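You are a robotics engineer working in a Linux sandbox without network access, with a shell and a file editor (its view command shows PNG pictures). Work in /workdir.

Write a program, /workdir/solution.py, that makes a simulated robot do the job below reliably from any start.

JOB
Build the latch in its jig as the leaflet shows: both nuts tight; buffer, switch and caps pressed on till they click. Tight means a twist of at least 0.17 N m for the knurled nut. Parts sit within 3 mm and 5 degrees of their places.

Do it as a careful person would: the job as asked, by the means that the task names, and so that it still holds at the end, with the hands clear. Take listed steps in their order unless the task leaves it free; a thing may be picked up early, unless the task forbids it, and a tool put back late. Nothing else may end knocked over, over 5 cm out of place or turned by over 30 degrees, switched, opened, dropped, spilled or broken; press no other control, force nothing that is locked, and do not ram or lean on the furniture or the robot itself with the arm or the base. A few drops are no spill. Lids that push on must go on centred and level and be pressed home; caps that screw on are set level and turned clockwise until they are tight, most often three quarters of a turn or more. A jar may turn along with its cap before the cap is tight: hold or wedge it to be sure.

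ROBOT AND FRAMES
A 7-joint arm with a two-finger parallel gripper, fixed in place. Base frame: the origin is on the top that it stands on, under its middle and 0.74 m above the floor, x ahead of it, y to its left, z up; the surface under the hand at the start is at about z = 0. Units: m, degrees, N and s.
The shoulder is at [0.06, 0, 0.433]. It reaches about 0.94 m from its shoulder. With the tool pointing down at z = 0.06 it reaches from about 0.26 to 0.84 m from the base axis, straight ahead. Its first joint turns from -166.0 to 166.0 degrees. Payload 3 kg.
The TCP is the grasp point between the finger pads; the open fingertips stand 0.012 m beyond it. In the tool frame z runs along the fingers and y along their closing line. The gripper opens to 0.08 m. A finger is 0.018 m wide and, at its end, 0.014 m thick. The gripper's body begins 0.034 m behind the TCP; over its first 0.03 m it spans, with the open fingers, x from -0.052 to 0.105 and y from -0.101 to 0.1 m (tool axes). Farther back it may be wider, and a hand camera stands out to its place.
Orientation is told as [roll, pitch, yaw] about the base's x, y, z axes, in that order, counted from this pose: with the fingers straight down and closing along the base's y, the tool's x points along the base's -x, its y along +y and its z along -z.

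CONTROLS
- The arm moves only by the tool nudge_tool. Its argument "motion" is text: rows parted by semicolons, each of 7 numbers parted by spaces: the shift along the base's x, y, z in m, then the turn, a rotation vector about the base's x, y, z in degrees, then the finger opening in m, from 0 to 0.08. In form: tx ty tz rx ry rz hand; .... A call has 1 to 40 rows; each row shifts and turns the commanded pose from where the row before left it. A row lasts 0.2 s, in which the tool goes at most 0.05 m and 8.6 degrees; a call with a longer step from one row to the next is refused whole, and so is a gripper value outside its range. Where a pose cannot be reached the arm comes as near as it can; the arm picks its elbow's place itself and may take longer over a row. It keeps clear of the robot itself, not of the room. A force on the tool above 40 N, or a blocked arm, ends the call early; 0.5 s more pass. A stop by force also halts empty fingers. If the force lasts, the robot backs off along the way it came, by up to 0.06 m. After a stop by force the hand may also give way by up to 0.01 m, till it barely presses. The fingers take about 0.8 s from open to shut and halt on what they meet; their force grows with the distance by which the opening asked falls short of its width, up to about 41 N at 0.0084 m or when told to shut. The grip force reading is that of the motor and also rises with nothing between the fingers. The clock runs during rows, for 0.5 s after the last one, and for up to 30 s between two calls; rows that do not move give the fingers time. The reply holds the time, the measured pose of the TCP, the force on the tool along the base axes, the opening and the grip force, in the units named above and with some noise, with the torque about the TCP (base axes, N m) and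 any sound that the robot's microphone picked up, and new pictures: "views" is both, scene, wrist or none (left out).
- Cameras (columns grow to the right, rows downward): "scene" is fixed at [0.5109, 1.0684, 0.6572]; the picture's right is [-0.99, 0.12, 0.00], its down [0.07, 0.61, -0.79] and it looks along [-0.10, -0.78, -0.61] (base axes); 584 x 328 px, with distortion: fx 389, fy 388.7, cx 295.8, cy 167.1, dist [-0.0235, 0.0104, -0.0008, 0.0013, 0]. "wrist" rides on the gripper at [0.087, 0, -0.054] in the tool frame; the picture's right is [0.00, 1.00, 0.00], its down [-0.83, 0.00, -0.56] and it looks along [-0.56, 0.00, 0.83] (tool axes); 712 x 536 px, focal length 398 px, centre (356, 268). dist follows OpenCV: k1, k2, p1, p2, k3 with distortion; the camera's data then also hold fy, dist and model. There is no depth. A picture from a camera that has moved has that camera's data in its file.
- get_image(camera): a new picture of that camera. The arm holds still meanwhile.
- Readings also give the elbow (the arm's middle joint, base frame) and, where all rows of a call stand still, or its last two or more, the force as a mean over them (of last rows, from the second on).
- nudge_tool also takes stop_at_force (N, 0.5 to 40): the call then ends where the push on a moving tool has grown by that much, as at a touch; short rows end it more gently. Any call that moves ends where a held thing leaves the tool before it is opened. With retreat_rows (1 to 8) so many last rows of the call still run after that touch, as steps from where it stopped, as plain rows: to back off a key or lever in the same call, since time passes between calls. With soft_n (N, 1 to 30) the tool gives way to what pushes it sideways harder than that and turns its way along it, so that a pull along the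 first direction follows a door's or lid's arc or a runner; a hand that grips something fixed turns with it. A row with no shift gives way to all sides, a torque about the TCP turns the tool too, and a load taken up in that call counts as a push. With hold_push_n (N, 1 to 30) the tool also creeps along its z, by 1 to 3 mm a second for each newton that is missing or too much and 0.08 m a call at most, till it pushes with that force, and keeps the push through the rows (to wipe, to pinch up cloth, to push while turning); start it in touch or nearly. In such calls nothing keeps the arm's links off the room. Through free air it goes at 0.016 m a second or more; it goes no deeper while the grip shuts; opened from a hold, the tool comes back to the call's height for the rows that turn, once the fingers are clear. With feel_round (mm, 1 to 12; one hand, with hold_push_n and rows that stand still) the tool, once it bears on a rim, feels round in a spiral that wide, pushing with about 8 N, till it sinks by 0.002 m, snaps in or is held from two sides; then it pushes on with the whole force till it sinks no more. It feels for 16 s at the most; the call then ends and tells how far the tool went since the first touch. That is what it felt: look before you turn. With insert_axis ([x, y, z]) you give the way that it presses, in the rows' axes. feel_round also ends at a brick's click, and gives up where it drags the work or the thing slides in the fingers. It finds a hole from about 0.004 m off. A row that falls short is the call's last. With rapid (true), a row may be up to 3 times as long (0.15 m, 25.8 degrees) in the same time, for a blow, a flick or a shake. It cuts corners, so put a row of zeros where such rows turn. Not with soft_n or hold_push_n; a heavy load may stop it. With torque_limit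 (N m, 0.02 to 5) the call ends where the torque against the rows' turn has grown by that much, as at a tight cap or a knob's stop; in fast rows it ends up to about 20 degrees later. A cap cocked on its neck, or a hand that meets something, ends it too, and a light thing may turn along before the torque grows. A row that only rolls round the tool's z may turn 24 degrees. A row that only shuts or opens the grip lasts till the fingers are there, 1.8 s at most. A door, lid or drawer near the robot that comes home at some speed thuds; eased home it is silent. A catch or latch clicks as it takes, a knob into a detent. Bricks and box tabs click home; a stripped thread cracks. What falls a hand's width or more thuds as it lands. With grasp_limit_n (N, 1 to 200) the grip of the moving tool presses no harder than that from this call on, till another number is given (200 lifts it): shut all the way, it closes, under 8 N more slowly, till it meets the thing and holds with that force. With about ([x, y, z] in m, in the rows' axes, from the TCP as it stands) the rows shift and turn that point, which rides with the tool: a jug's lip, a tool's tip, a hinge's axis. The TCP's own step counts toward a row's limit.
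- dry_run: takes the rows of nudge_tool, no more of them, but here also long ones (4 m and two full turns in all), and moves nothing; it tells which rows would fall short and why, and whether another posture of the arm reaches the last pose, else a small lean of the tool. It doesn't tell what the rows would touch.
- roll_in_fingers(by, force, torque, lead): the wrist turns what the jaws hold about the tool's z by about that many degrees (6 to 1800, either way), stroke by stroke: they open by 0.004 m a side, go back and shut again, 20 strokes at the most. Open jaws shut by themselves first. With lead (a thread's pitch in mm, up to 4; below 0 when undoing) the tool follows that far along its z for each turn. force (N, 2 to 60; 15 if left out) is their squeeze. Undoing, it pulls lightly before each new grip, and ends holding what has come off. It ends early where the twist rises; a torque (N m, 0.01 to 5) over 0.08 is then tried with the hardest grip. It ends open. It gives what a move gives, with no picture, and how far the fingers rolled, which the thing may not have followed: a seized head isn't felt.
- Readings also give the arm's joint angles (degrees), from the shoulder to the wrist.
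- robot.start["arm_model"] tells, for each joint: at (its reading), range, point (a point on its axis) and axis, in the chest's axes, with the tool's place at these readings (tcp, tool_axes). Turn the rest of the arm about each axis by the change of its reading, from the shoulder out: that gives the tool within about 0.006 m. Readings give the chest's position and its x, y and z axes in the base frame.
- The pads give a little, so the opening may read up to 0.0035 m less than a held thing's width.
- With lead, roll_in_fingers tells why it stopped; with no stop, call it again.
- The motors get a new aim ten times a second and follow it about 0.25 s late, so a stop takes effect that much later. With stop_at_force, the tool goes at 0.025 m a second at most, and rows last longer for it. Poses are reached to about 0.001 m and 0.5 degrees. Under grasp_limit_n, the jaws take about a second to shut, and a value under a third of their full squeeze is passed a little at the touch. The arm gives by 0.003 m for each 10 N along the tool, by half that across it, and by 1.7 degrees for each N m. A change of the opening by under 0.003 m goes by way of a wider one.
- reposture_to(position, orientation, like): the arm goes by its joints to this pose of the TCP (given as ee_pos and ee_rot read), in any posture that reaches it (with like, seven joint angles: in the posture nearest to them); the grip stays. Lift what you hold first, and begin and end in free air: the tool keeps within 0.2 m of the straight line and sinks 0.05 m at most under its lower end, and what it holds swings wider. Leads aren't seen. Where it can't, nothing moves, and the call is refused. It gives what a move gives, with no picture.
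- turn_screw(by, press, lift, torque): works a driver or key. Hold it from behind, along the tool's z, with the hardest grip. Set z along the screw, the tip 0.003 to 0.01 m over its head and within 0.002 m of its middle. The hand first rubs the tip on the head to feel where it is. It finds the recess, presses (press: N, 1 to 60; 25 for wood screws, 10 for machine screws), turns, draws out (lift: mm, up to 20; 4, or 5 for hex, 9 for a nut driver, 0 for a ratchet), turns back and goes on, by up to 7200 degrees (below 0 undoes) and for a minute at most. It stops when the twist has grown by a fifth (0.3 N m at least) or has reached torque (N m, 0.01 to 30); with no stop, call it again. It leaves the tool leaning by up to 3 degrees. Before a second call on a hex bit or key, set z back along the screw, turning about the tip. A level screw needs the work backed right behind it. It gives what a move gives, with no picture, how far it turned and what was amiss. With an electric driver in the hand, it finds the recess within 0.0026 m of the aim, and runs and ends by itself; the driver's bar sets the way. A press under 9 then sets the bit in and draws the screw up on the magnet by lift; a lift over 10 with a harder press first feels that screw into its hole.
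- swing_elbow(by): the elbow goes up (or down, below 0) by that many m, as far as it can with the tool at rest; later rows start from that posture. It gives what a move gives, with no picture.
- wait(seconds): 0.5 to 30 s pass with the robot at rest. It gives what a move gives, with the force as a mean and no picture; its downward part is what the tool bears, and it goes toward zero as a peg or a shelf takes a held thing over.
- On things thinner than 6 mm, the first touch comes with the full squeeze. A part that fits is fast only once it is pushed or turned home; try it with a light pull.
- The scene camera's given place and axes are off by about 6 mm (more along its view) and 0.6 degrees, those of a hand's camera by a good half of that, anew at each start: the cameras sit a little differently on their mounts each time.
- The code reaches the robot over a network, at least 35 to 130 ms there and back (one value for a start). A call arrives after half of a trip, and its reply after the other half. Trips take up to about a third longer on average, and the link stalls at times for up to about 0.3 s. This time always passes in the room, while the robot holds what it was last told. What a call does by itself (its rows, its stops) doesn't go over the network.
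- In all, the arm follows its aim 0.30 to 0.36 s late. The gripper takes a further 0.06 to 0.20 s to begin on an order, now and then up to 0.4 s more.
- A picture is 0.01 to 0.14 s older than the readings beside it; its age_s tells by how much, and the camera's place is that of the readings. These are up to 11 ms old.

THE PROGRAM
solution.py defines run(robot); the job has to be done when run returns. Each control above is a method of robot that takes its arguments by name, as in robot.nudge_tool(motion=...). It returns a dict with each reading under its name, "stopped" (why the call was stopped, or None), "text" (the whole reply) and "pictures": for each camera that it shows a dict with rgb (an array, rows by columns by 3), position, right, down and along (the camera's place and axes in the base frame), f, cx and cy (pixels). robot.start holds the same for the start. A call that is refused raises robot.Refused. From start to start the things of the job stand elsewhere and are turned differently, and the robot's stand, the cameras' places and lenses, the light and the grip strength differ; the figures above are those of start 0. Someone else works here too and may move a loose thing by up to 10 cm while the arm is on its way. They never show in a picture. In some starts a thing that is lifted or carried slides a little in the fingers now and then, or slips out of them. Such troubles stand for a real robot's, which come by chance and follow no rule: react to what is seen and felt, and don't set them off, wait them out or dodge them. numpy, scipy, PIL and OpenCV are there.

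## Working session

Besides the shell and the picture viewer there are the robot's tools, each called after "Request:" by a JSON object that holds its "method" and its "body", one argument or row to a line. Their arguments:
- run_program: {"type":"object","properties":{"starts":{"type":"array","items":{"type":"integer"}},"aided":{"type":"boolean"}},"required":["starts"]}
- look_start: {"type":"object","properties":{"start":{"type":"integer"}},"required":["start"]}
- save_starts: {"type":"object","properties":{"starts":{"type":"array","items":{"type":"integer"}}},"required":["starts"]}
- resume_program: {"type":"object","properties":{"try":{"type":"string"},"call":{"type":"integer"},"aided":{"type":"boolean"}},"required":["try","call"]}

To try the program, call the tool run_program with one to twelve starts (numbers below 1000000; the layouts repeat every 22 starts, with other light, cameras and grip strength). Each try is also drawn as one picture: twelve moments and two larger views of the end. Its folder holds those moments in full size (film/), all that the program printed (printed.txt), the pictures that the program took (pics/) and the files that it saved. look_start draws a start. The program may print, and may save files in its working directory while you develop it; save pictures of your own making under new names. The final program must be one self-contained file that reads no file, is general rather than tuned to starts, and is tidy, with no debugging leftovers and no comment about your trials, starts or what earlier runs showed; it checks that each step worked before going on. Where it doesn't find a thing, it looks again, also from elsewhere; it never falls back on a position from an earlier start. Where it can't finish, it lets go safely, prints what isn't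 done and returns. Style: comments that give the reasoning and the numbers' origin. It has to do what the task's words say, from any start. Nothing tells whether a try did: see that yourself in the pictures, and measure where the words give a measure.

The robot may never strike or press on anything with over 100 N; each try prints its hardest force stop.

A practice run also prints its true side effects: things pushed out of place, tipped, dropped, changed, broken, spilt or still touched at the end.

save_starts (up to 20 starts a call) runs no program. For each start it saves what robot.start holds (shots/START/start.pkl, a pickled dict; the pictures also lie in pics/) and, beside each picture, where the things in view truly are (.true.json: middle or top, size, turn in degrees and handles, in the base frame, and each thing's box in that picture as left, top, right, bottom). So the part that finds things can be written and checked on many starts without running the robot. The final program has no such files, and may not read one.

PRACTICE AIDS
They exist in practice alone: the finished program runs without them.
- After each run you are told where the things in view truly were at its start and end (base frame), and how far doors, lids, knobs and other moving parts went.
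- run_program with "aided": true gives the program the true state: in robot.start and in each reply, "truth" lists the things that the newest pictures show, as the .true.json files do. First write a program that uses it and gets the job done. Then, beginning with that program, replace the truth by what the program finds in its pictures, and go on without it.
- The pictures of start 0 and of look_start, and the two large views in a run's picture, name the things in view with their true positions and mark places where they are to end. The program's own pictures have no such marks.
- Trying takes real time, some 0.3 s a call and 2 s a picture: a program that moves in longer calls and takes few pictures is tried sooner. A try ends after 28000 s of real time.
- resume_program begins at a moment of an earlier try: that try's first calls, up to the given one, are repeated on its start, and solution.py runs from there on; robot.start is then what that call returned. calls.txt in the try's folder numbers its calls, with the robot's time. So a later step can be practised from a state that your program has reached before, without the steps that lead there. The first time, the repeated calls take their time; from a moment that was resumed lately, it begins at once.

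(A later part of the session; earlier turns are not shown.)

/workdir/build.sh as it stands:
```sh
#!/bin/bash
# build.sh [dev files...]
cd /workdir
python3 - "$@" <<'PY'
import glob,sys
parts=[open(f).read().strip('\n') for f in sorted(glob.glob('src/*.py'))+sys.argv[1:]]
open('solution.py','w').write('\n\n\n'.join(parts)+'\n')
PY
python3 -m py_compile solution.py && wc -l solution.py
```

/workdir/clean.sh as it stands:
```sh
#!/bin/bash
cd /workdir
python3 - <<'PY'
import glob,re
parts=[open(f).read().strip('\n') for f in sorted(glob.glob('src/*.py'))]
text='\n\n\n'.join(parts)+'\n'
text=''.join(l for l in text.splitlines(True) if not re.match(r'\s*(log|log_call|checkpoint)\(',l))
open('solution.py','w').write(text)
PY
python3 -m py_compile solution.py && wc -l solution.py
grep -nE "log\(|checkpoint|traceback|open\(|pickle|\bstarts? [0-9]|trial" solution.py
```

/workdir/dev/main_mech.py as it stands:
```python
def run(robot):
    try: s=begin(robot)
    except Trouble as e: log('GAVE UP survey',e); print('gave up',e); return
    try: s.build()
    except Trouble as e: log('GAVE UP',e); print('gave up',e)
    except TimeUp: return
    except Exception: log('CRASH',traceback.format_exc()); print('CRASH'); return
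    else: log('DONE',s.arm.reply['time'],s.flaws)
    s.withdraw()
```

Request:
{"method": "run_program", "body": {
  "starts": [120,121,122,123,124,125]
}}

```text
start 120: the program ran to its end; ended at 1174 s after 687 calls; force stops 1, the hardest at 40 N; side effects: none; picture: runs/069_start120/film.png
truly, at the start (base frame, m): back plate middle [0.745, 0.217, 0.019], turned 70.0 degrees; forked claw middle [0.586, 0.02, 0.005], turned -145.0 degrees; pawl middle [0.376, 0.172, 0.014], turned 31.0 degrees; flanged bush middle [0.443, 0.243, 0.01], turned -110.0 degrees; coil spring middle [0.251, -0.164, 0.004], turned -178.0 degrees; spacer sleeve middle [0.48, 0.197, 0.01], turned -150.0 degrees; flanged bush middle [0.418, 0.316, 0.01], turned -90.0 degrees; coil spring middle [0.516, 0.008, 0.004], turned 163.0 degrees; spacer sleeve middle [0.502, 0.253, 0.01], turned -104.0 degrees; cover plate middle [0.33, -0.221, 0.01], turned -122.0 degrees; release lever middle [0.278, 0.035, 0.011], turned 149.0 degrees; rubber buffer middle [0.431, 0.077, 0.008], turned -58.0 degrees; sensor switch middle [0.685, 0.37, 0.008], turned 32.0 degrees; knurled nut middle [0.274, 0.181, 0.008], turned -93.0 degrees; push cap middle [0.378, 0.098, 0.007], turned -57.0 degrees; knurled nut middle [0.285, -0.056, 0.008], turned -160.0 degrees
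truly, at the end (base frame, m): back plate middle [0.551, 0.156, 0.039], turned -135.0 degrees; forked claw middle [0.559, 0.172, 0.029], turned -136.0 degrees; pawl middle [0.534, 0.137, 0.039], turned -135.0 degrees; cover plate middle [0.551, 0.156, 0.053], turned -136.0 degrees; release lever middle [0.535, 0.12, 0.056], turned -134.0 degrees; knurled nut middle [0.5, 0.123, 0.053], turned -150.0 degrees; push cap middle [0.573, 0.174, 0.054], turned -82.0 degrees; knurled nut middle [0.601, 0.192, 0.053], turned -165.0 degrees; push cap middle [0.534, 0.13, 0.057], turned 28.0 degrees; leaflet middle [0.747, -0.074, 0.133], turned -140.0 degrees
The latch is built: both nuts are tight and all four clicks were heard.

start 121: the program ran to its end; ended at 1117 s after 583 calls; force stops 0; side effects: none; picture: runs/069_start121/film.png
truly, at the start (base frame, m): back plate middle [0.384, 0.69, 0.019], turned -48.0 degrees; forked claw middle [0.201, 0.253, 0.005], turned 175.0 degrees; pawl middle [0.185, 0.153, 0.014], turned -9.0 degrees; flanged bush middle [0.194, 0.583, 0.01], turned -139.0 degrees; coil spring middle [0.278, 0.053, 0.004], turned 3.0 degrees; spacer sleeve middle [0.18, 0.461, 0.01], turned -1.0 degrees; flanged bush middle [0.088, 0.502, 0.01], turned -108.0 degrees; coil spring middle [0.086, 0.421, 0.004], turned 128.0 degrees; spacer sleeve middle [0.275, 0.598, 0.01], turned -132.0 degrees; cover plate middle [0.364, 0.172, 0.01], turned -88.0 degrees; release lever middle [0.336, -0.07, 0.011], turned 57.0 degrees; rubber buffer middle [0.175, 0.366, 0.008], turned -151.0 degrees; sensor switch middle [0.352, 0.556, 0.008], turned 175.0 degrees; knurled nut middle [0.388, 0.431, 0.008], turned 15.0 degrees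; push cap middle [0.454, 0.402, 0.007], turned -69.0 degrees; push cap middle [0.284, 0.562, 0.007], turned -68.0 degrees
truly, at the end (base frame, m): back plate middle [0.28, 0.4, 0.039], turned -90.0 degrees; forked claw middle [0.274, 0.417, 0.029], turned -90.0 degrees; pawl middle [0.281, 0.375, 0.039], turned -92.0 degrees; cover plate middle [0.28, 0.401, 0.053], turned -90.0 degrees; release lever middle [0.293, 0.364, 0.056], turned -92.0 degrees; sensor switch middle [0.263, 0.456, 0.031], turned 90.0 degrees; knurled nut middle [0.267, 0.34, 0.053], turned -3.0 degrees; push cap middle [0.282, 0.428, 0.054], turned -39.0 degrees; knurled nut middle [0.289, 0.461, 0.053], turned -23.0 degrees; push cap middle [0.286, 0.37, 0.057], turned -14.0 degrees; leaflet middle [0.585, 0.373, 0.133], turned -90.0 degrees
The latch is built: both nuts are tight and all four clicks were heard.

start 122: the program ran to its end; ended at 1074 s after 581 calls; force stops 0; side effects: none; picture: runs/069_start122/film.png
truly, at the start (base frame, m): back plate middle [0.551, 0.529, 0.019], turned 169.0 degrees; forked claw middle [0.312, 0.323, 0.005], turned 31.0 degrees; pawl middle [0.407, 0.351, 0.014], turned 60.0 degrees; flanged bush middle [0.613, 0.083, 0.01], turned 15.0 degrees; coil spring middle [0.669, 0.127, 0.004], turned 40.0 degrees; spacer sleeve middle [0.543, 0.322, 0.01], turned 27.0 degrees; flanged bush middle [0.614, 0.189, 0.01], turned -21.0 degrees; coil spring middle [0.284, -0.063, 0.004], turned -8.0 degrees; spacer sleeve middle [0.774, 0.325, 0.01], turned -100.0 degrees; cover plate middle [0.439, 0.071, 0.01], turned 148.0 degrees; release lever middle [0.215, 0.169, 0.011], turned -79.0 degrees; rubber buffer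 middle [0.528, 0.374, 0.008], turned -2.0 degrees; sensor switch middle [0.517, 0.291, 0.008], turned -159.0 degrees; knurled nut middle [0.588, 0.049, 0.008], turned -132.0 degrees; push cap middle [0.578, 0.108, 0.007], turned 58.0 degrees; knurled nut middle [0.362, -0.197, 0.008], turned 32.0 degrees
truly, at the end (base frame, m): back plate middle [0.551, 0.227, 0.039], turned -135.0 degrees; forked claw middle [0.559, 0.242, 0.029], turned -135.0 degrees; pawl middle [0.535, 0.208, 0.039], turned -135.0 degrees; spacer sleeve middle [0.601, 0.264, 0.033], turned -70.0 degrees; cover plate middle [0.551, 0.226, 0.053], turned -135.0 degrees; release lever middle [0.535, 0.191, 0.056], turned -135.0 degrees; sensor switch middle [0.579, 0.278, 0.031], turned -134.0 degrees; knurled nut middle [0.5, 0.193, 0.053], turned -139.0 degrees; push cap middle [0.573, 0.245, 0.054], turned 43.0 degrees; knurled nut middle [0.601, 0.263, 0.053], turned 65.0 degrees; push cap middle [0.534, 0.201, 0.057], turned 176.0 degrees; leaflet middle [0.774, 0.021, 0.133], turned -136.0 degrees
The latch is built: both nuts are tight and all four clicks were heard.

start 123: the program ran to its end; ended at 1129 s after 630 calls; force stops 0; side effects: none; picture: runs/069_start123/film.png
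truly, at the start (base frame, m): back plate middle [0.248, 0.321, 0.019], turned 152.0 degrees; forked claw middle [0.649, 0.124, 0.005], turned -162.0 degrees; pawl middle [0.866, 0.231, 0.014], turned -27.0 degrees; flanged bush middle [0.337, 0.133, 0.01], turned -35.0 degrees; coil spring middle [0.471, 0.327, 0.004], turned -75.0 degrees; spacer sleeve middle [0.137, 0.22, 0.01], turned -154.0 degrees; flanged bush middle [0.296, 0.168, 0.01], turned -90.0 degrees; coil spring middle [0.572, 0.319, 0.004], turned -40.0 degrees; spacer sleeve middle [0.389, 0.053, 0.01], turned -7.0 degrees; cover plate middle [0.697, 0.267, 0.01], turned -17.0 degrees; release lever middle [0.855, 0.144, 0.011], turned -94.0 degrees; rubber buffer middle [0.287, 0.214, 0.008], turned 102.0 degrees; sensor switch middle [0.365, 0.337, 0.008], turned -55.0 degrees; knurled nut middle [0.816, 0.065, 0.008], turned 157.0 degrees; push cap middle [0.743, 0.1, 0.007], turned 34.0 degrees; knurled nut middle [0.534, 0.042, 0.008], turned -32.0 degrees
truly, at the end (base frame, m): back plate middle [0.45, 0.23, 0.039], turned 0.0 degrees; forked claw middle [0.434, 0.224, 0.029], turned 0.0 degrees; pawl middle [0.476, 0.23, 0.039], turned 1.0 degrees; cover plate middle [0.45, 0.23, 0.053], turned 0.0 degrees; release lever middle [0.487, 0.243, 0.056], turned 0.0 degrees; knurled nut middle [0.51, 0.217, 0.053], turned 153.0 degrees; push cap middle [0.422, 0.232, 0.054], turned 34.0 degrees; knurled nut middle [0.389, 0.239, 0.053], turned 21.0 degrees; push cap middle [0.48, 0.236, 0.057], turned 31.0 degrees; leaflet middle [0.478, 0.549, 0.133], turned 7.0 degrees
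The latch is built: both nuts are tight and all four clicks were heard.

start 124: the program ran to its end; ended at 1180 s after 653 calls; force stops 0; side effects: none; picture: runs/069_start124/film.png
truly, at the start (base frame, m): back plate middle [0.288, 0.321, 0.019], turned 17.0 degrees; forked claw middle [0.517, 0.074, 0.005], turned -71.0 degrees; pawl middle [0.711, 0.054, 0.014], turned 27.0 degrees; flanged bush middle [0.302, 0.178, 0.01], turned -127.0 degrees; coil spring middle [0.629, 0.198, 0.004], turned 73.0 degrees; spacer sleeve middle [0.448, 0.133, 0.01], turned 73.0 degrees; flanged bush middle [0.392, 0.102, 0.01], turned 141.0 degrees; coil spring middle [0.4, 0.182, 0.004], turned -145.0 degrees; spacer sleeve middle [0.559, 0.165, 0.01], turned 98.0 degrees; cover plate middle [0.721, 0.326, 0.01], turned -22.0 degrees; release lever middle [0.763, 0.166, 0.011], turned -69.0 degrees; rubber buffer middle [0.26, 0.035, 0.008], turned -77.0 degrees; sensor switch middle [0.563, 0.363, 0.008], turned -140.0 degrees; knurled nut middle [0.6, 0.078, 0.008], turned -154.0 degrees; push cap middle [0.691, 0.16, 0.007], turned 115.0 degrees; knurled nut middle [0.862, 0.249, 0.008], turned 174.0 degrees
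truly, at the end (base frame, m): back plate middle [0.5, 0.279, 0.039], turned 0.0 degrees; forked claw middle [0.484, 0.274, 0.029], turned 1.0 degrees; pawl middle [0.526, 0.28, 0.039], turned 0.0 degrees; cover plate middle [0.5, 0.279, 0.053], turned 0.0 degrees; release lever middle [0.536, 0.294, 0.056], turned 1.0 degrees; knurled nut middle [0.439, 0.288, 0.053], turned -155.0 degrees; push cap middle [0.53, 0.285, 0.057], turned 104.0 degrees; knurled nut middle [0.56, 0.266, 0.053], turned 161.0 degrees; push cap middle [0.472, 0.281, 0.054], turned -168.0 degrees; leaflet middle [0.4, 0.584, 0.133], turned 15.0 degrees
The latch is built: both nuts are tight and all four clicks were heard.

start 125: the program ran to its end; ended at 1111 s after 597 calls; force stops 0; side effects: none; picture: runs/069_start125/film.png
truly, at the start (base frame, m): back plate middle [0.71, 0.406, 0.019], turned -130.0 degrees; forked claw middle [0.272, 0.221, 0.005], turned 119.0 degrees; pawl middle [0.275, 0.419, 0.014], turned -81.0 degrees; flanged bush middle [0.635, 0.588, 0.01], turned -159.0 degrees; coil spring middle [0.347, 0.438, 0.004], turned -138.0 degrees; spacer sleeve middle [0.558, 0.253, 0.01], turned 10.0 degrees; flanged bush middle [0.59, 0.392, 0.01], turned -158.0 degrees; coil spring middle [0.208, 0.102, 0.004], turned 57.0 degrees; spacer sleeve middle [0.771, 0.311, 0.01], turned 49.0 degrees; cover plate middle [0.353, 0.136, 0.01], turned -95.0 degrees; release lever middle [0.182, 0.269, 0.011], turned -106.0 degrees; rubber buffer middle [0.4, 0.41, 0.008], turned -126.0 degrees; sensor switch middle [0.601, 0.474, 0.008], turned 64.0 degrees; knurled nut middle [0.238, 0.05, 0.008], turned -109.0 degrees; push cap middle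 [0.633, 0.299, 0.007], turned 100.0 degrees; knurled nut middle [0.323, -0.026, 0.008], turned 64.0 degrees
truly, at the end (base frame, m): back plate middle [0.481, 0.297, 0.039], turned -135.0 degrees; forked claw middle [0.489, 0.312, 0.029], turned -135.0 degrees; pawl middle [0.464, 0.278, 0.039], turned -135.0 degrees; cover plate middle [0.481, 0.297, 0.053], turned -136.0 degrees; release lever middle [0.465, 0.261, 0.056], turned -135.0 degrees; sensor switch middle [0.509, 0.348, 0.031], turned 45.0 degrees; knurled nut middle [0.429, 0.264, 0.053], turned -157.0 degrees; push cap middle [0.502, 0.315, 0.054], turned 74.0 degrees; knurled nut middle [0.531, 0.334, 0.053], turned 75.0 degrees; push cap middle [0.464, 0.272, 0.057], turned 7.0 degrees; leaflet middle [0.612, 0.003, 0.133], turned -132.0 degrees
The latch is built: both nuts are tight and all four clicks were heard.
```

```bash
cd /workdir && grep -n -i "switch" solution.py | head -40; echo; head -20 runs/069_start120/calls.txt; grep -n -i -E "force|stop" runs/069_start120/calls.txt | grep -v stop_at_force | head
```

```text
6:the switch and the caps are pressed until they click, and the nuts are turned until the wrist reads
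259:SWITCH_PINS = [(-62, -17), (-50, -17)]
331:    *[pin(*p, 2.4, SHEET, 10.8, 0.6) for p in SWITCH_PINS + [BUFFER_PIN]], step=1.3),
334:SWITCH = Kind("sensor switch", 1, "blue", 180, Shape(
372:KINDS = [BACK, SWITCH, BUFFER, BUSH, FORK, CATCH, SPRING, SLEEVE, COVER, NUT, RELEASE, CAP]
1943:         Step(SWITCH, np.mean(SWITCH_PINS, 0), 3, 11, press=True), Step(BUFFER, BUFFER_PIN, 3, 11, press=True),

1 1.0 s nudge_tool
2 1.2 s dry_run
3 4.4 s nudge_tool
4 5.1 s dry_run
5 7.5 s nudge_tool
6 7.7 s dry_run
7 9.7 s nudge_tool
8 10.0 s dry_run
9 12.4 s nudge_tool
10 12.6 s dry_run
11 15.6 s nudge_tool
12 15.8 s dry_run
13 18.4 s nudge_tool
14 18.7 s dry_run
15 21.3 s nudge_tool
16 21.5 s dry_run
17 23.7 s nudge_tool
18 24.0 s dry_run
19 25.9 s nudge_tool
20 34.2 s dry_run
```

View /workdir/runs/069_start120/film.png

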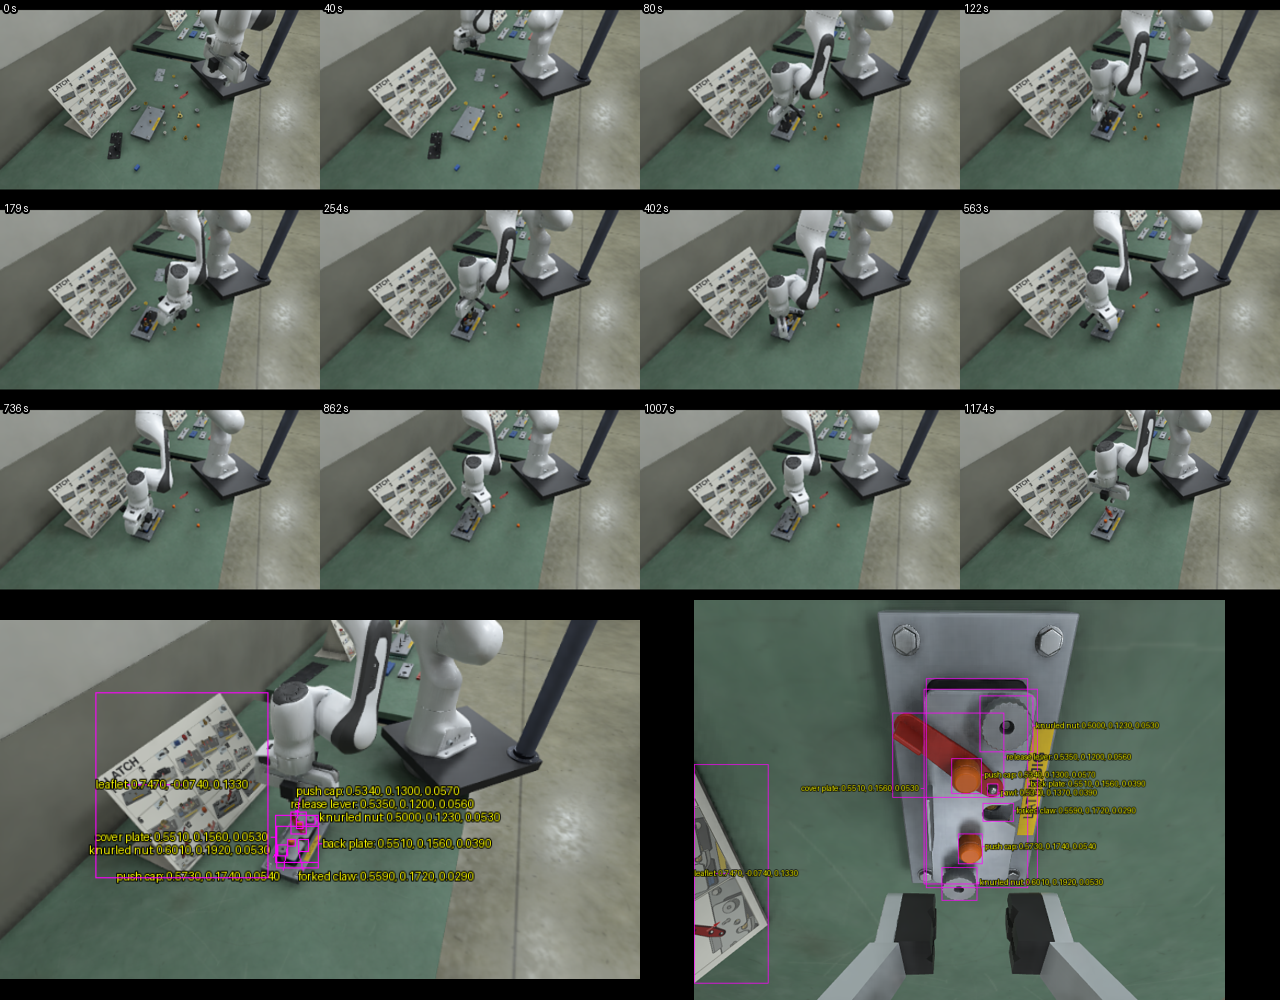

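```bash
cd /workdir && sed -n 250,375p solution.py; ls pics | grep -i -E "leaf|sw" | head -20; ls runs/069_start121/pics | head -60
```

```text
# ---------------------------------------------------------------------------------------------

DECK = 20.0                                    # top of the jig
SHEET = 3.0                                    # thickness of both plates and of the lever
DOWELS = [(-45, 19), (57, 15)]                 # locate the back plate on the jig
STRIKER = (-4, -12)
STUDS = [(-61, 9), (60, -13)]
PIVOTS = [(-28, 2), (30, 6)]
BUFFER_PIN = (-4, 17)
SWITCH_PINS = [(-62, -17), (-50, -17)]
PAWL_PIN = (-13, -16)                          # from the pawl's pivot
LEVER_ANGLE = 50.9                             # the line from the pawl's pin through its pivot
LABEL = (-45, -50.15, 45, -37.15)


def pin(x, y, r, z0, z1, chamfer):
    return Turned(x, y, (r, z0), (r, z1 - chamfer), (r - chamfer, z1), (0, z1))


def tube(r, bore, height):
    """Its edges are rounded, so its outlines lie a little inside the true ends."""
    return Turned(0, 0, (r, 0.2), (r, height - 0.3), (bore, height - 0.3), (bore, 0.2))


def along_lever(points):
    return [tuple(p[:2]) for p in apply(pose(yaw=LEVER_ANGLE), [(x, y, 0) for x, y in points])]


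PLATE = (arc(66.8, -22.8, 6, -90, 0, 4) + arc(66.8, 22.8, 6, 0, 90, 4) + arc(-66.8, 22.8, 6, 90, 180, 4)
         + arc(-66.8, -22.8, 6, 180, 270, 4) + [(-15.8, -28.8), (-10.8, -20.8)] + arc(*STRIKER, 6.8, 180, 0, 9)
         + [(2.8, -20.8), (7.8, -28.8)])
CLAW = [(-13.5, -0.2), (-11.6, -9.1), (-2.9, -18.6), (6.3, -25.8), (16.2, -28.8), (35.9, -28.6), (37.7, -25.9),
        (37.9, -20.2), (22.1, -20.2), (18.9, -18.1), (17.5, -13.8), (18.7, -9.9), (21.7, -7.7), (33.0, -7.2),
        (34.6, -5.2), (32.0, 0.8), (17.9, 5.8), (8.8, 11.9), (0.0, 13.8), (-8.8, 9.7)]
PAWL = arc(0, 0, 11.75, 0, 160, 10) + [(-18.1, -13.3), (-26.7, -13.3), (-26.9, -16.6), (-21.9, -21.8),
                                       (-11.2, -21.7), (8.9, -8.1), (15.9, -9.7), (17.7, -4.0)]
LEVER = along_lever(arc(-20.6, 0, 6.2, 98, 262, 9) + arc(0, 0, 9.2, 262, 273, 2)
                    + arc(40.1, 0, 6.9, 273, 447, 9) + arc(0, 0, 9.2, 87, 98, 2))

# The jig's edges are rounded, so only its outlines count, and those lie 0.3 mm inside the block.
JIG = Shape(Prism(0.3, DECK - 0.3, rectangle(-104.5, -51.55, 104.5, 51.55)), pin(*STRIKER, 4.95, DECK, 37, 1.7),
            *[pin(*p, 3.95, DECK, 29, 1.7) for p in DOWELS],
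            marks=[Prism(DECK + 0.35, DECK + 0.4, rectangle(*LABEL))], step=1.5, creases=False)
BOLTS = Shape(*[Turned(x, y, (7.5, DECK), (7.5, DECK + 1.5), (5.8, DECK + 1.5), (5.8, DECK + 7), (0, DECK + 7))
                for x in (-92, 92) for y in (-39, 39)], step=1.5)

# The leaflet is an A3 card (420 mm wide) that leans back on a prop; its frame lies in the middle
# of its lower edge, with y towards the prop.
LEAFLET_WIDTH, LEAFLET_HEIGHT, LEAFLET_LEAN, LEAFLET_DEPTH = 420.0, 268.0, 25.0, 195.0


class Grip:
    """Where the pads take a part, in its own frame."""

    def __init__(self, x, y, angle, width, tip, early=0.0, aside=0.0):
        self.place = np.array([x, y, 0.0])
        self.angle = angle       # of the closing line; None on something round
        self.width = width
        self.tip = tip           # height of the fingertips over the part's foot
        self.early = early       # how far above its seat it may be let go if the fingers lack room
        self.aside = aside       # how far from the pads' middle it is held

    def fills(self, opening, share=0.5):
        """Whether the shut fingers still have the part. The pads give, so a thin wall may read little over half its width."""
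        return opening > share * self.width - 0.8


class Kind:
    def __init__(self, name, count, colour, period, shape, grips, spare_grips=(), dark=None, reversible=False):
        self.name, self.count, self.colour, self.shape = name, count, colour, shape
        self.dark = dark                       # tells the two plates apart, which share an outline
        self.period = period                   # degrees after which it looks the same; 0 if round
        self.reversible = reversible           # whether it is the same upside down
        self.grips = list(grips)               # leave room for the fingers in the latch
        self.spare_grips = list(spare_grips)   # only for moving it to a better spot on the bench; the surest first


BACK = Kind("back plate", 1, "grey", 360, Shape(
    Prism(0, SHEET, PLATE, *[hole(*p, 4.75) for p in DOWELS]), Prism(SHEET, 20.8, rectangle(-35.7, 26.3, 45.6, 28.8)),
    *[pin(*p, 2.9, SHEET, 37.2, 1.0) for p in STUDS],
    pin(*PIVOTS[0], 2.95, SHEET, 34.3, 1.2), pin(*PIVOTS[1], 2.95, SHEET, 37.2, 1.2),
    *[pin(*p, 2.4, SHEET, 10.8, 0.6) for p in SWITCH_PINS + [BUFFER_PIN]], step=1.3),
    [Grip(12, 27.55, 90, SHEET, 5)],
    [Grip(*p, None, 6, 15) for p in PIVOTS], dark=True)
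SWITCH = Kind("sensor switch", 1, "blue", 180, Shape(
    Prism(0.1, 15.9, rectangle(-11.8, -6.3, 11.8, 6.3)),
    *[Prism(15.9, 18.7, rectangle(x - 2, -0.4, x + 2, 0.4)) for x in (-7, 0, 7)], step=0.7),
    [Grip(0, 0, 0, 24, 3)], [Grip(0, 0, 90, 12.6, 3)])
# At the buffer's place a finger only just fits between the plate's wall and the left pivot, off centre.
BUFFER = Kind("rubber buffer", 1, "red", 0,
              Shape(Turned(0, 0, (6.95, 0.3), (6.95, 12.6), (5.45, 15.1), (0, 15.1)), step=0.7),
              [Grip(0, 0, None, 14, 6.5, aside=side) for side in (1.6, -1.6)])
BUSH = Kind("flanged bush", 2, "brass", 0, Shape(
    Turned(0, 0, (10, 0), (10, 2), (6.5, 2), (6.5, 18.5), (5.55, 19.5), (3.3, 19.5), (3.3, 0)), step=0.7),
    [Grip(0, 0, None, 13, 8, early=8)])
# Only the claw's long diagonal leaves room for the fingers, and one of them then stands over a dowel:
# the claw is let go just above its seat, by when it is well on its bush and round the striker.
# Its spare grips are between two long parallel sides and between two corners; the pads would squeeze a taper out.
FORK = Kind("forked claw", 1, "grey", 360, Shape(Prism(0, 8.8, CLAW, hole(0, 0, 7.05))),
            [Grip(13.4, -9.6, 141, 58.8, 2, early=6)], [Grip(17.2, -11.7, 72, 33.6, 2), Grip(10.7, -1.7, 174, 48.4, 2)])
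CATCH = Kind("pawl", 1, "brass", 360, Shape(Prism(0, 8.8, PAWL, hole(0, 0, 7.05)), pin(*PAWL_PIN, 2.45, 8.8, 27, 1.1)),
             [Grip(*PAWL_PIN, None, 5, 14)],
             [Grip(-4.4, -10.6, 36, 43.5, 2), Grip(4.2, 0.1, 108, 25.9, 2), Grip(-8.2, -7.3, 132, 23.1, 2)])
SPRING = Kind("coil spring", 2, "brass", 0, Shape(tube(9.45, 7.1, 8.8), step=0.7),
              [Grip(0, 0, None, 19, 2, early=5)], reversible=True)
SLEEVE = Kind("spacer sleeve", 2, "grey", 0, Shape(tube(7, 3.3, 19.8), step=0.7),
              [Grip(0, 0, None, 14, 9)], reversible=True)
COVER = Kind("cover plate", 1, "grey", 360, Shape(
    Prism(0, SHEET, PLATE, *[hole(*p, 3.95) for p in STUDS + PIVOTS], hole(*np.add(PIVOTS[1], PAWL_PIN), 5.85)),
    Prism(SHEET, 20, rectangle(-22, 26.5, 17.8, 28.8)), step=1.3),
    [Grip(-2, 27.65, 90, SHEET, 5)], [Grip(-2, 27.65, 0, 40, 5)], dark=False)
# A nut is held by its upper half, so that the turning fingers pass over the left pivot.
NUT = Kind("knurled nut", 2, "grey", 0, Shape(
    Turned(0, 0, (8, 0), (8, 5), (12, 5), (12, 14.9), (3.5, 14.9), (3.5, 0)), step=0.8),
    [Grip(0, 0, None, 24, 9)])
RELEASE = Kind("release lever", 1, "red", 360, Shape(
    Prism(0, SHEET, LEVER, hole(0, 0, 3.85), hole(*PAWL_PIN, 3.4)),
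    Prism(SHEET, 20.5, along_lever(rectangle(29.6, -1.3, 44.4, 1.3)))),
    [Grip(*along_lever([(37, 0)])[0], LEVER_ANGLE + 90, SHEET, 5)],
    [Grip(*along_lever([(37, 0)])[0], LEVER_ANGLE, 15, 5)])
CAP = Kind("push cap", 2, "orange", 0,
           Shape(Turned(0, 0, (7.95, 0.3), (7.95, 11.5), (5.9, 14.5), (0, 14.5)), step=0.7), [Grip(0, 0, None, 16, 4)])
KINDS = [BACK, SWITCH, BUFFER, BUSH, FORK, CATCH, SPRING, SLEEVE, COVER, NUT, RELEASE, CAP]


# ---------------------------------------------------------------------------------------------
000_scene.json
000_scene.png
000_wrist.json
000_wrist.png
003_wrist.json
003_wrist.png
004_wrist.json
004_wrist.png
007_wrist.json
007_wrist.png
008_wrist.json
008_wrist.png
010_wrist.json
010_wrist.png
012_wrist.json
012_wrist.png
014_wrist.json
014_wrist.png
016_wrist.json
016_wrist.png
019_wrist.json
019_wrist.png
021_wrist.json
021_wrist.png
023_wrist.json
023_wrist.png
025_wrist.json
025_wrist.png
026_wrist.json
026_wrist.png
029_wrist.json
029_wrist.png
032_wrist.json
032_wrist.png
034_wrist.json
034_wrist.png
037_wrist.json
037_wrist.png
038_wrist.json
038_wrist.png
041_wrist.json
041_wrist.png
044_wrist.json
044_wrist.png
046_wrist.json
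046_wrist.png
050_wrist.json
050_wrist.png
051_wrist.json
051_wrist.png
053_wrist.json
053_wrist.png
055_wrist.json
055_wrist.png
059_wrist.json
059_wrist.png
062_wrist.json
062_wrist.png
064_wrist.json
064_wrist.png
```

```bash
cd /workdir && ls pics | head -150 | tr '\n' ' '; echo; grep -l "sensor switch" shots/*/pics/*.true.json | head -2; python3 - <<'E'
import json,glob
f=sorted(glob.glob('shots/*/pics/*scene.true.json'))[0]
d=json.load(open(f))
for t in (d if isinstance(d,list) else d.get('things',d)):
    if 'switch' in str(t): print(t)
E
python3 - <<'E'
import cv2,glob,numpy as np
# close views of the switch in this run: the largest blue blobs
out=[]
for run in ['069_start121','069_start125','069_start122','068_start118']:
    best=[]
    for f in sorted(glob.glob(f'/workdir/runs/{run}/pics/*wrist.png'))[:60]:
        im=cv2.imread(f); hsv=cv2.cvtColor(im,cv2.COLOR_BGR2HSV)
        m=((hsv[...,0]>100)&(hsv[...,0]<125)&(hsv[...,1]>130)&(hsv[...,2]>50)).astype(np.uint8)
        n,l,s,c=cv2.connectedComponentsWithStats(m)
        if n>1:
            k=1+np.argmax(s[1:,4]); best.append((s[k,4],f,c[k]))
    best.sort(key=lambda t:-t[0])
    row=[]
    for a,f,c in best[:5]:
        im=cv2.copyMakeBorder(cv2.imread(f),70,70,70,70,cv2.BORDER_CONSTANT)
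        x,y=int(c[0]),int(c[1])
        row.append(cv2.resize(im[y:y+140,x:x+140],(280,280),interpolation=cv2.INTER_CUBIC))
    out.append(np.hstack(row))
cv2.imwrite('/workdir/pics/v1.png',np.vstack(out))
E
```

```text
m1.png m2.png m3.png m4.png m5.png m6.png n1.png n2.png n3.png p1.png p2.png p3.png p4.png p5.png q1.png q2.png q3.png r1.png r2.png r3.png s1.png s2.png t1.png t2.png t3.png t4.png u1.png u2.png u3.png 
shots/0/pics/000_scene.true.json
shots/0/pics/000_wrist.true.json
{'name': 'sensor switch', 'centre': [0.405, 0.137, 0.008], 'size': [0.024, 0.013, 0.016], 'yaw': -166.0, 'tilt': 0, 'foot_top_z': [0.0, 0.016], 'box': [287, 141, 297, 150]}
```

View /workdir/pics/v1.png

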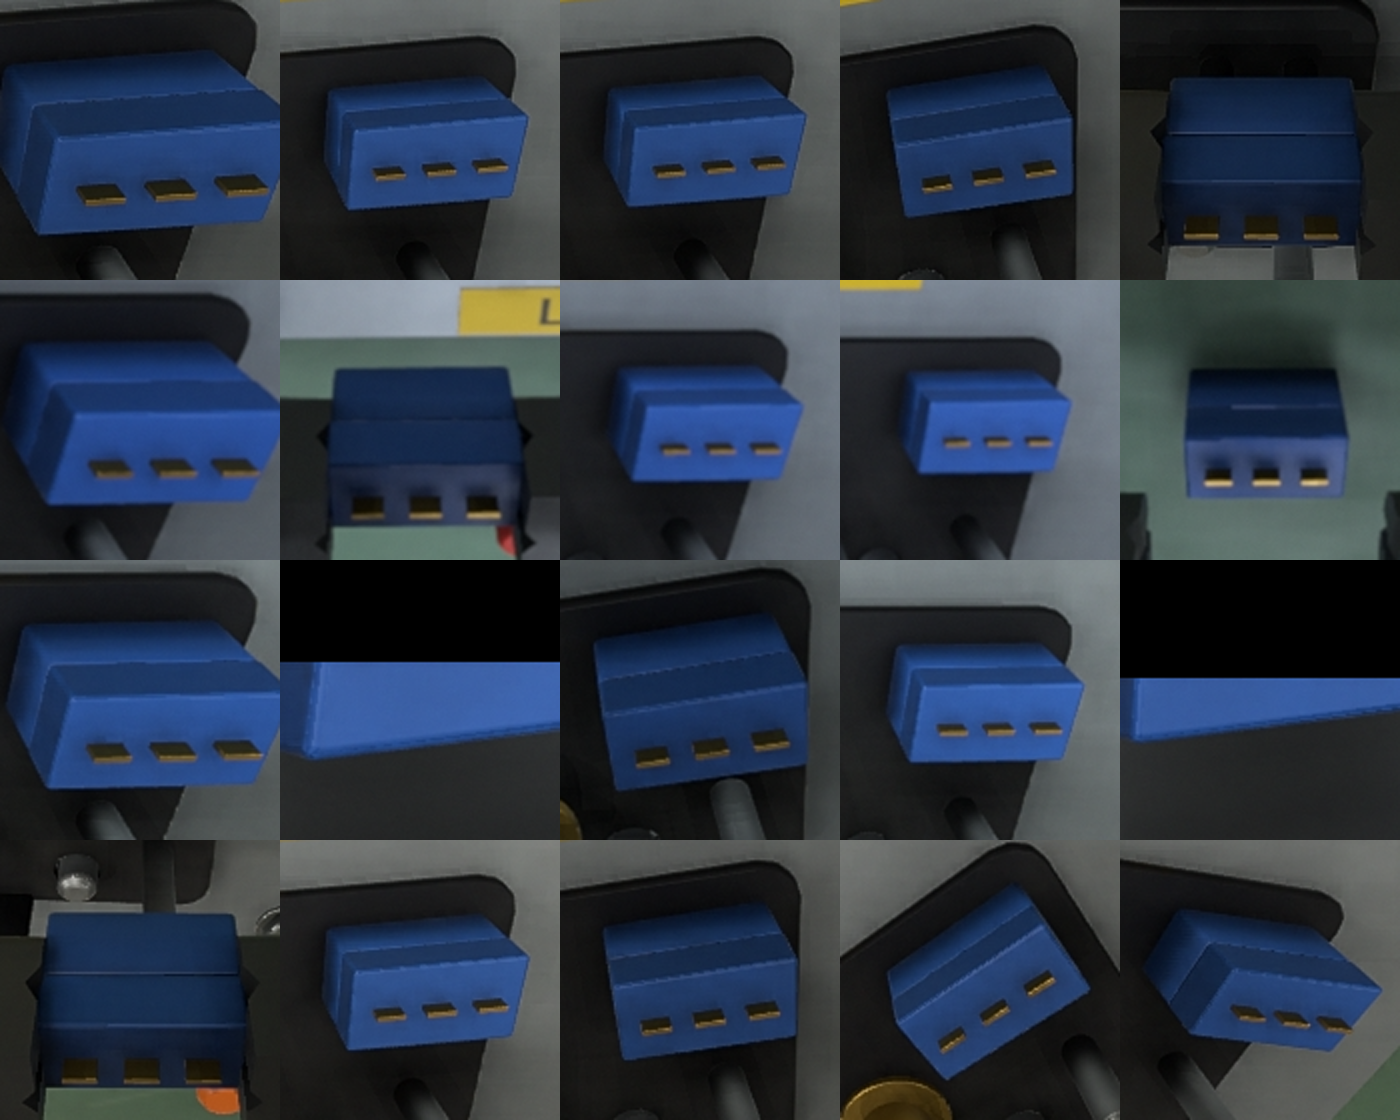

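```bash
cd /workdir && cp solution.py final_068.py && md5sum solution.py && ./build.sh dev/rec.py dev/main_mech.py && cat dev/rec.py | head -80; cat dev/sum.sh
```

```text
838d9ea50e460cd0b69abb5956048859  solution.py
2325 solution.py


# ---- development only ----
import pickle, time, traceback, zlib, base64, os
np.set_printoptions(precision=2, suppress=True, linewidth=170, legacy='1.25')
class TimeUp(Exception): pass
class Rec:
    CAP = 4200
    def __init__(s, robot):
        s._r = robot; s.start = robot.start; s.Refused = robot.Refused; s.n = 0; s.t0 = time.time()
        s._f = open('rec.pkl', 'wb'); s._dump(('start', {}, robot.start))
    def _dump(s, x):
        name, kw, r = x
        if isinstance(r, dict) and r.get('pictures'):
            r = dict(r); P = {}
            for c, p in r['pictures'].items():
                f = f'im{s.n:04d}{c[0]}.jpg'; cv2.imwrite(f, np.ascontiguousarray(p['rgb'][..., ::-1]), [cv2.IMWRITE_JPEG_QUALITY, 98, cv2.IMWRITE_JPEG_SAMPLING_FACTOR, cv2.IMWRITE_JPEG_SAMPLING_FACTOR_444]); P[c] = {**p, 'rgb': f}
            r['pictures'] = P
        pickle.dump((name, kw, r), s._f); s._f.flush()
    def __getattr__(s, name):
        f = getattr(s._r, name)
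        def g(**kw):
            s.n += 1
            if time.time() - s.t0 > s.CAP: log('TIME UP'); raise TimeUp()
            try: r = f(**kw)
            except s.Refused as e:
                s._dump((name, kw, 'REFUSED ' + str(e))); log('refused', name, e); raise
            s._dump((name, kw, r)); return r
        return g
_LOG = None; REC = None
def log(*a):
    global _LOG
    if _LOG is None: _LOG = open('log.txt', 'w')
    print(f'[{REC.n if REC else 0}]', *a, file=_LOG, flush=True)
def state_of(s):
    T=lambda t:(KINDS.index(t.kind),t.at,t.score,t.detail)
    g=s.grasp
    return dict(jig=s.room.jig,leaflet=s.room.leaflet,loose=[T(t) for t in s.room.loose],fitted=[T(t) for t in s.room.fitted],held=s.held and T(s.held),
        gm=s.arm.given_mount,me=s.arm.mount_error,aim=s.arm.aim,opening=s.arm.opening,bench=s.bench_colour,grasp=g and (dict(vars(g.grip)),g.tool,g.opening,g.direct),doubt=s.doubt,done=s.done)
def checkpoint(s,tag,**extra):
    with open('states.pkl','ab') as f: pickle.dump((REC.n,tag,{**state_of(s),**extra}),f)
    log('checkpoint',tag)
def restore(cls,robot,d):
    robot.start=dict(robot.start); robot.start['pictures']=robot._r.get_image(camera='wrist')['pictures'] if not (robot.start.get('pictures') or {}).get('wrist') else robot.start['pictures']
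    s=cls(robot);T=lambda t:Thing(KINDS[t[0]],*t[1:])
    s.room.jig=d['jig'];s.room.place_leaflet(d['leaflet']);s.room.loose=[T(t) for t in d['loose']];s.room.fitted=[T(t) for t in d['fitted']];s.held=d['held'] and T(d['held'])
    s.arm.given_mount=d['gm'];s.arm.mount_error=d['me'];s.arm.opening=d['opening'];s.arm.aim=d.get('aim',s.arm.aim);s.bench_colour=d['bench'];s.doubt=d.get('doubt');s.done=len(s.room.fitted)
    if d.get('grasp'):
        g=Grip(0,0,0,0,0);vars(g).update(d['grasp'][0]);s.grasp=Grasp(g,d['grasp'][1]);s.grasp.opening,s.grasp.direct=d['grasp'][2:]
    return s
STATE=None
def log_call(arm,control,heard):
    if heard: log('  ',heard)
    st=arm.reply['stopped']
    if st and 'force on the tool changed' not in st: log('   stopped:',st[:150])
def begin(robot):
    global REC
    REC = robot = Rec(robot)
    if STATE: return restore(Builder,robot,STATE)
    s=Builder(robot); s.survey(); m=s.arm.mount_error
    log('jig',s.room.jig[:3,3],yaw_of(s.room.jig),m[:3,3],turn_between(np.eye(4),m))
    log([(t.kind.name,t.middle[:2].round().tolist(),round(float(t.score),2)) for t in s.room.loose])
    checkpoint(s,'survey')
    return s
#!/bin/bash
cd /workdir; date
for d in runs/$1_start*; do echo "== $d snaps $(grep -c 'heard: snap' $d/log.txt) asides $(grep -c ' aside ' $d/log.txt)"; grep -E "TROUBLE|MISSED|pop|crack|CRASH|twists|DONE|GAVE|examined|reposture|gave way|pressed again|hooked|stopped: .*(40 N|blocked)" $d/log.txt | sed -E 's/(twists [0-9.]+ [0-9.]+).*/\1/' | cut -c1-170; done
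```

Request:
{"method": "run_program", "body": {
  "starts": [120]
}}

```text
start 120: the program ran to its end; ended at 1214 s after 673 calls; force stops 0; side effects: none; picture: runs/070_start120/film.png
truly, at the start (base frame, m): back plate middle [0.745, 0.217, 0.019], turned 70.0 degrees; forked claw middle [0.586, 0.02, 0.005], turned -145.0 degrees; pawl middle [0.376, 0.172, 0.014], turned 31.0 degrees; flanged bush middle [0.443, 0.243, 0.01], turned -110.0 degrees; coil spring middle [0.251, -0.164, 0.004], turned -178.0 degrees; spacer sleeve middle [0.48, 0.197, 0.01], turned -150.0 degrees; flanged bush middle [0.418, 0.316, 0.01], turned -90.0 degrees; coil spring middle [0.516, 0.008, 0.004], turned 163.0 degrees; spacer sleeve middle [0.502, 0.253, 0.01], turned -104.0 degrees; cover plate middle [0.33, -0.221, 0.01], turned -122.0 degrees; release lever middle [0.278, 0.035, 0.011], turned 149.0 degrees; rubber buffer middle [0.431, 0.077, 0.008], turned -58.0 degrees; sensor switch middle [0.685, 0.37, 0.008], turned 32.0 degrees; knurled nut middle [0.274, 0.181, 0.008], turned -93.0 degrees; push cap middle [0.378, 0.098, 0.007], turned -57.0 degrees; knurled nut middle [0.285, -0.056, 0.008], turned -160.0 degrees
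truly, at the end (base frame, m): back plate middle [0.552, 0.155, 0.039], turned -135.0 degrees; forked claw middle [0.559, 0.17, 0.029], turned -134.0 degrees; pawl middle [0.535, 0.136, 0.039], turned -134.0 degrees; cover plate middle [0.551, 0.155, 0.053], turned -135.0 degrees; release lever middle [0.536, 0.12, 0.056], turned -134.0 degrees; knurled nut middle [0.5, 0.122, 0.053], turned -151.0 degrees; push cap middle [0.535, 0.13, 0.057], turned -162.0 degrees; knurled nut middle [0.601, 0.192, 0.053], turned -164.0 degrees; push cap middle [0.573, 0.174, 0.054], turned 26.0 degrees; leaflet middle [0.747, -0.074, 0.133], turned -140.0 degrees
```

```bash
cd /workdir && ./clean.sh >/dev/null; md5sum solution.py final_068.py; bash dev/sum.sh 070; diff <(cut -d' ' -f1,4 runs/069_start120/calls.txt) <(cut -d' ' -f1,4 runs/070_start120/calls.txt) | head -10; grep -n checkpoint runs/070_start120/log.txt | cut -c1-80
```

```text
838d9ea50e460cd0b69abb5956048859  solution.py
838d9ea50e460cd0b69abb5956048859  final_068.py
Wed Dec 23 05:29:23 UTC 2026
== runs/070_start120 snaps 4 asides 3
[211] TROUBLE a part slipped out of the fingers [ 410.8 -195.1  169.6] 0.0 
[219] examined cover plate [ 410. -196.  170.] 3 (array([ 330.4, -219.8,   10. ]), 0, 0.78, True)
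[233]    gave way [0. 7.] [-3.2, 2.7, 0.5]
[234]    gave way [-3.2  2.7] [1.1, 3.4, -0.4]
[235]    gave way [1.1 3.4] [-0.3, -0.3, -0.2]
[380]    twists 0.217 21.0
[502]    twists 0.2 21.2
[551]    twists 0.193 20.8
[600]    twists 0.23 21.2
[668] DONE 1209.2 []
35c35
< 35 nudge_tool
---
> 35 get_image
38c38
< 38 dry_run
---
> 38 nudge_tool
40,41c40,41
< 40 dry_run
3:[23] checkpoint survey
13:[34] checkpoint seat back plate
19:[40] checkpoint back plate
31:[51] checkpoint seat sensor switch
33:[55] checkpoint sensor switch
44:[66] checkpoint seat rubber buffer
50:[72] checkpoint rubber buffer
61:[83] checkpoint seat flanged bush
63:[86] checkpoint flanged bush
74:[97] checkpoint seat flanged bush
79:[102] checkpoint flanged bush
90:[113] checkpoint seat forked claw
92:[116] checkpoint forked claw
103:[127] checkpoint seat pawl
105:[130] checkpoint pawl
116:[141] checkpoint seat coil spring
118:[144] checkpoint coil spring
137:[169] checkpoint seat coil spring
139:[172] checkpoint coil spring
150:[184] checkpoint seat spacer sleeve
152:[187] checkpoint spacer sleeve
163:[198] checkpoint seat spacer sleeve
165:[201] checkpoint spacer sleeve
176:[211] checkpoint trouble
190:[230] checkpoint seat cover plate
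199:[239] checkpoint cover plate
218:[264] checkpoint seat knurled nut
223:[269] checkpoint knurled nut
225:[273] checkpoint stroke
228:[279] checkpoint stroke
231:[285] checkpoint stroke
234:[291] checkpoint stroke
237:[297] checkpoint stroke
240:[303] checkpoint stroke
243:[309] checkpoint stroke
246:[315] checkpoint stroke
249:[321] checkpoint stroke
252:[327] checkpoint stroke
256:[333] checkpoint stroke
268:[394] checkpoint seat knurled nut
270:[397] checkpoint knurled nut
272:[401] checkpoint stroke
275:[407] checkpoint stroke
278:[413] checkpoint stroke
281:[419] checkpoint stroke
284:[425] checkpoint stroke
287:[431] checkpoint stroke
290:[437] checkpoint stroke
293:[443] checkpoint stroke
296:[449] checkpoint stroke
300:[455] checkpoint stroke
303:[504] checkpoint stroke
306:[553] checkpoint stroke
326:[628] checkpoint seat release lever
332:[634] checkpoint release lever
343:[645] checkpoint seat push cap
349:[651] checkpoint push cap
360:[662] checkpoint seat push cap
365:[668] checkpoint push cap
```

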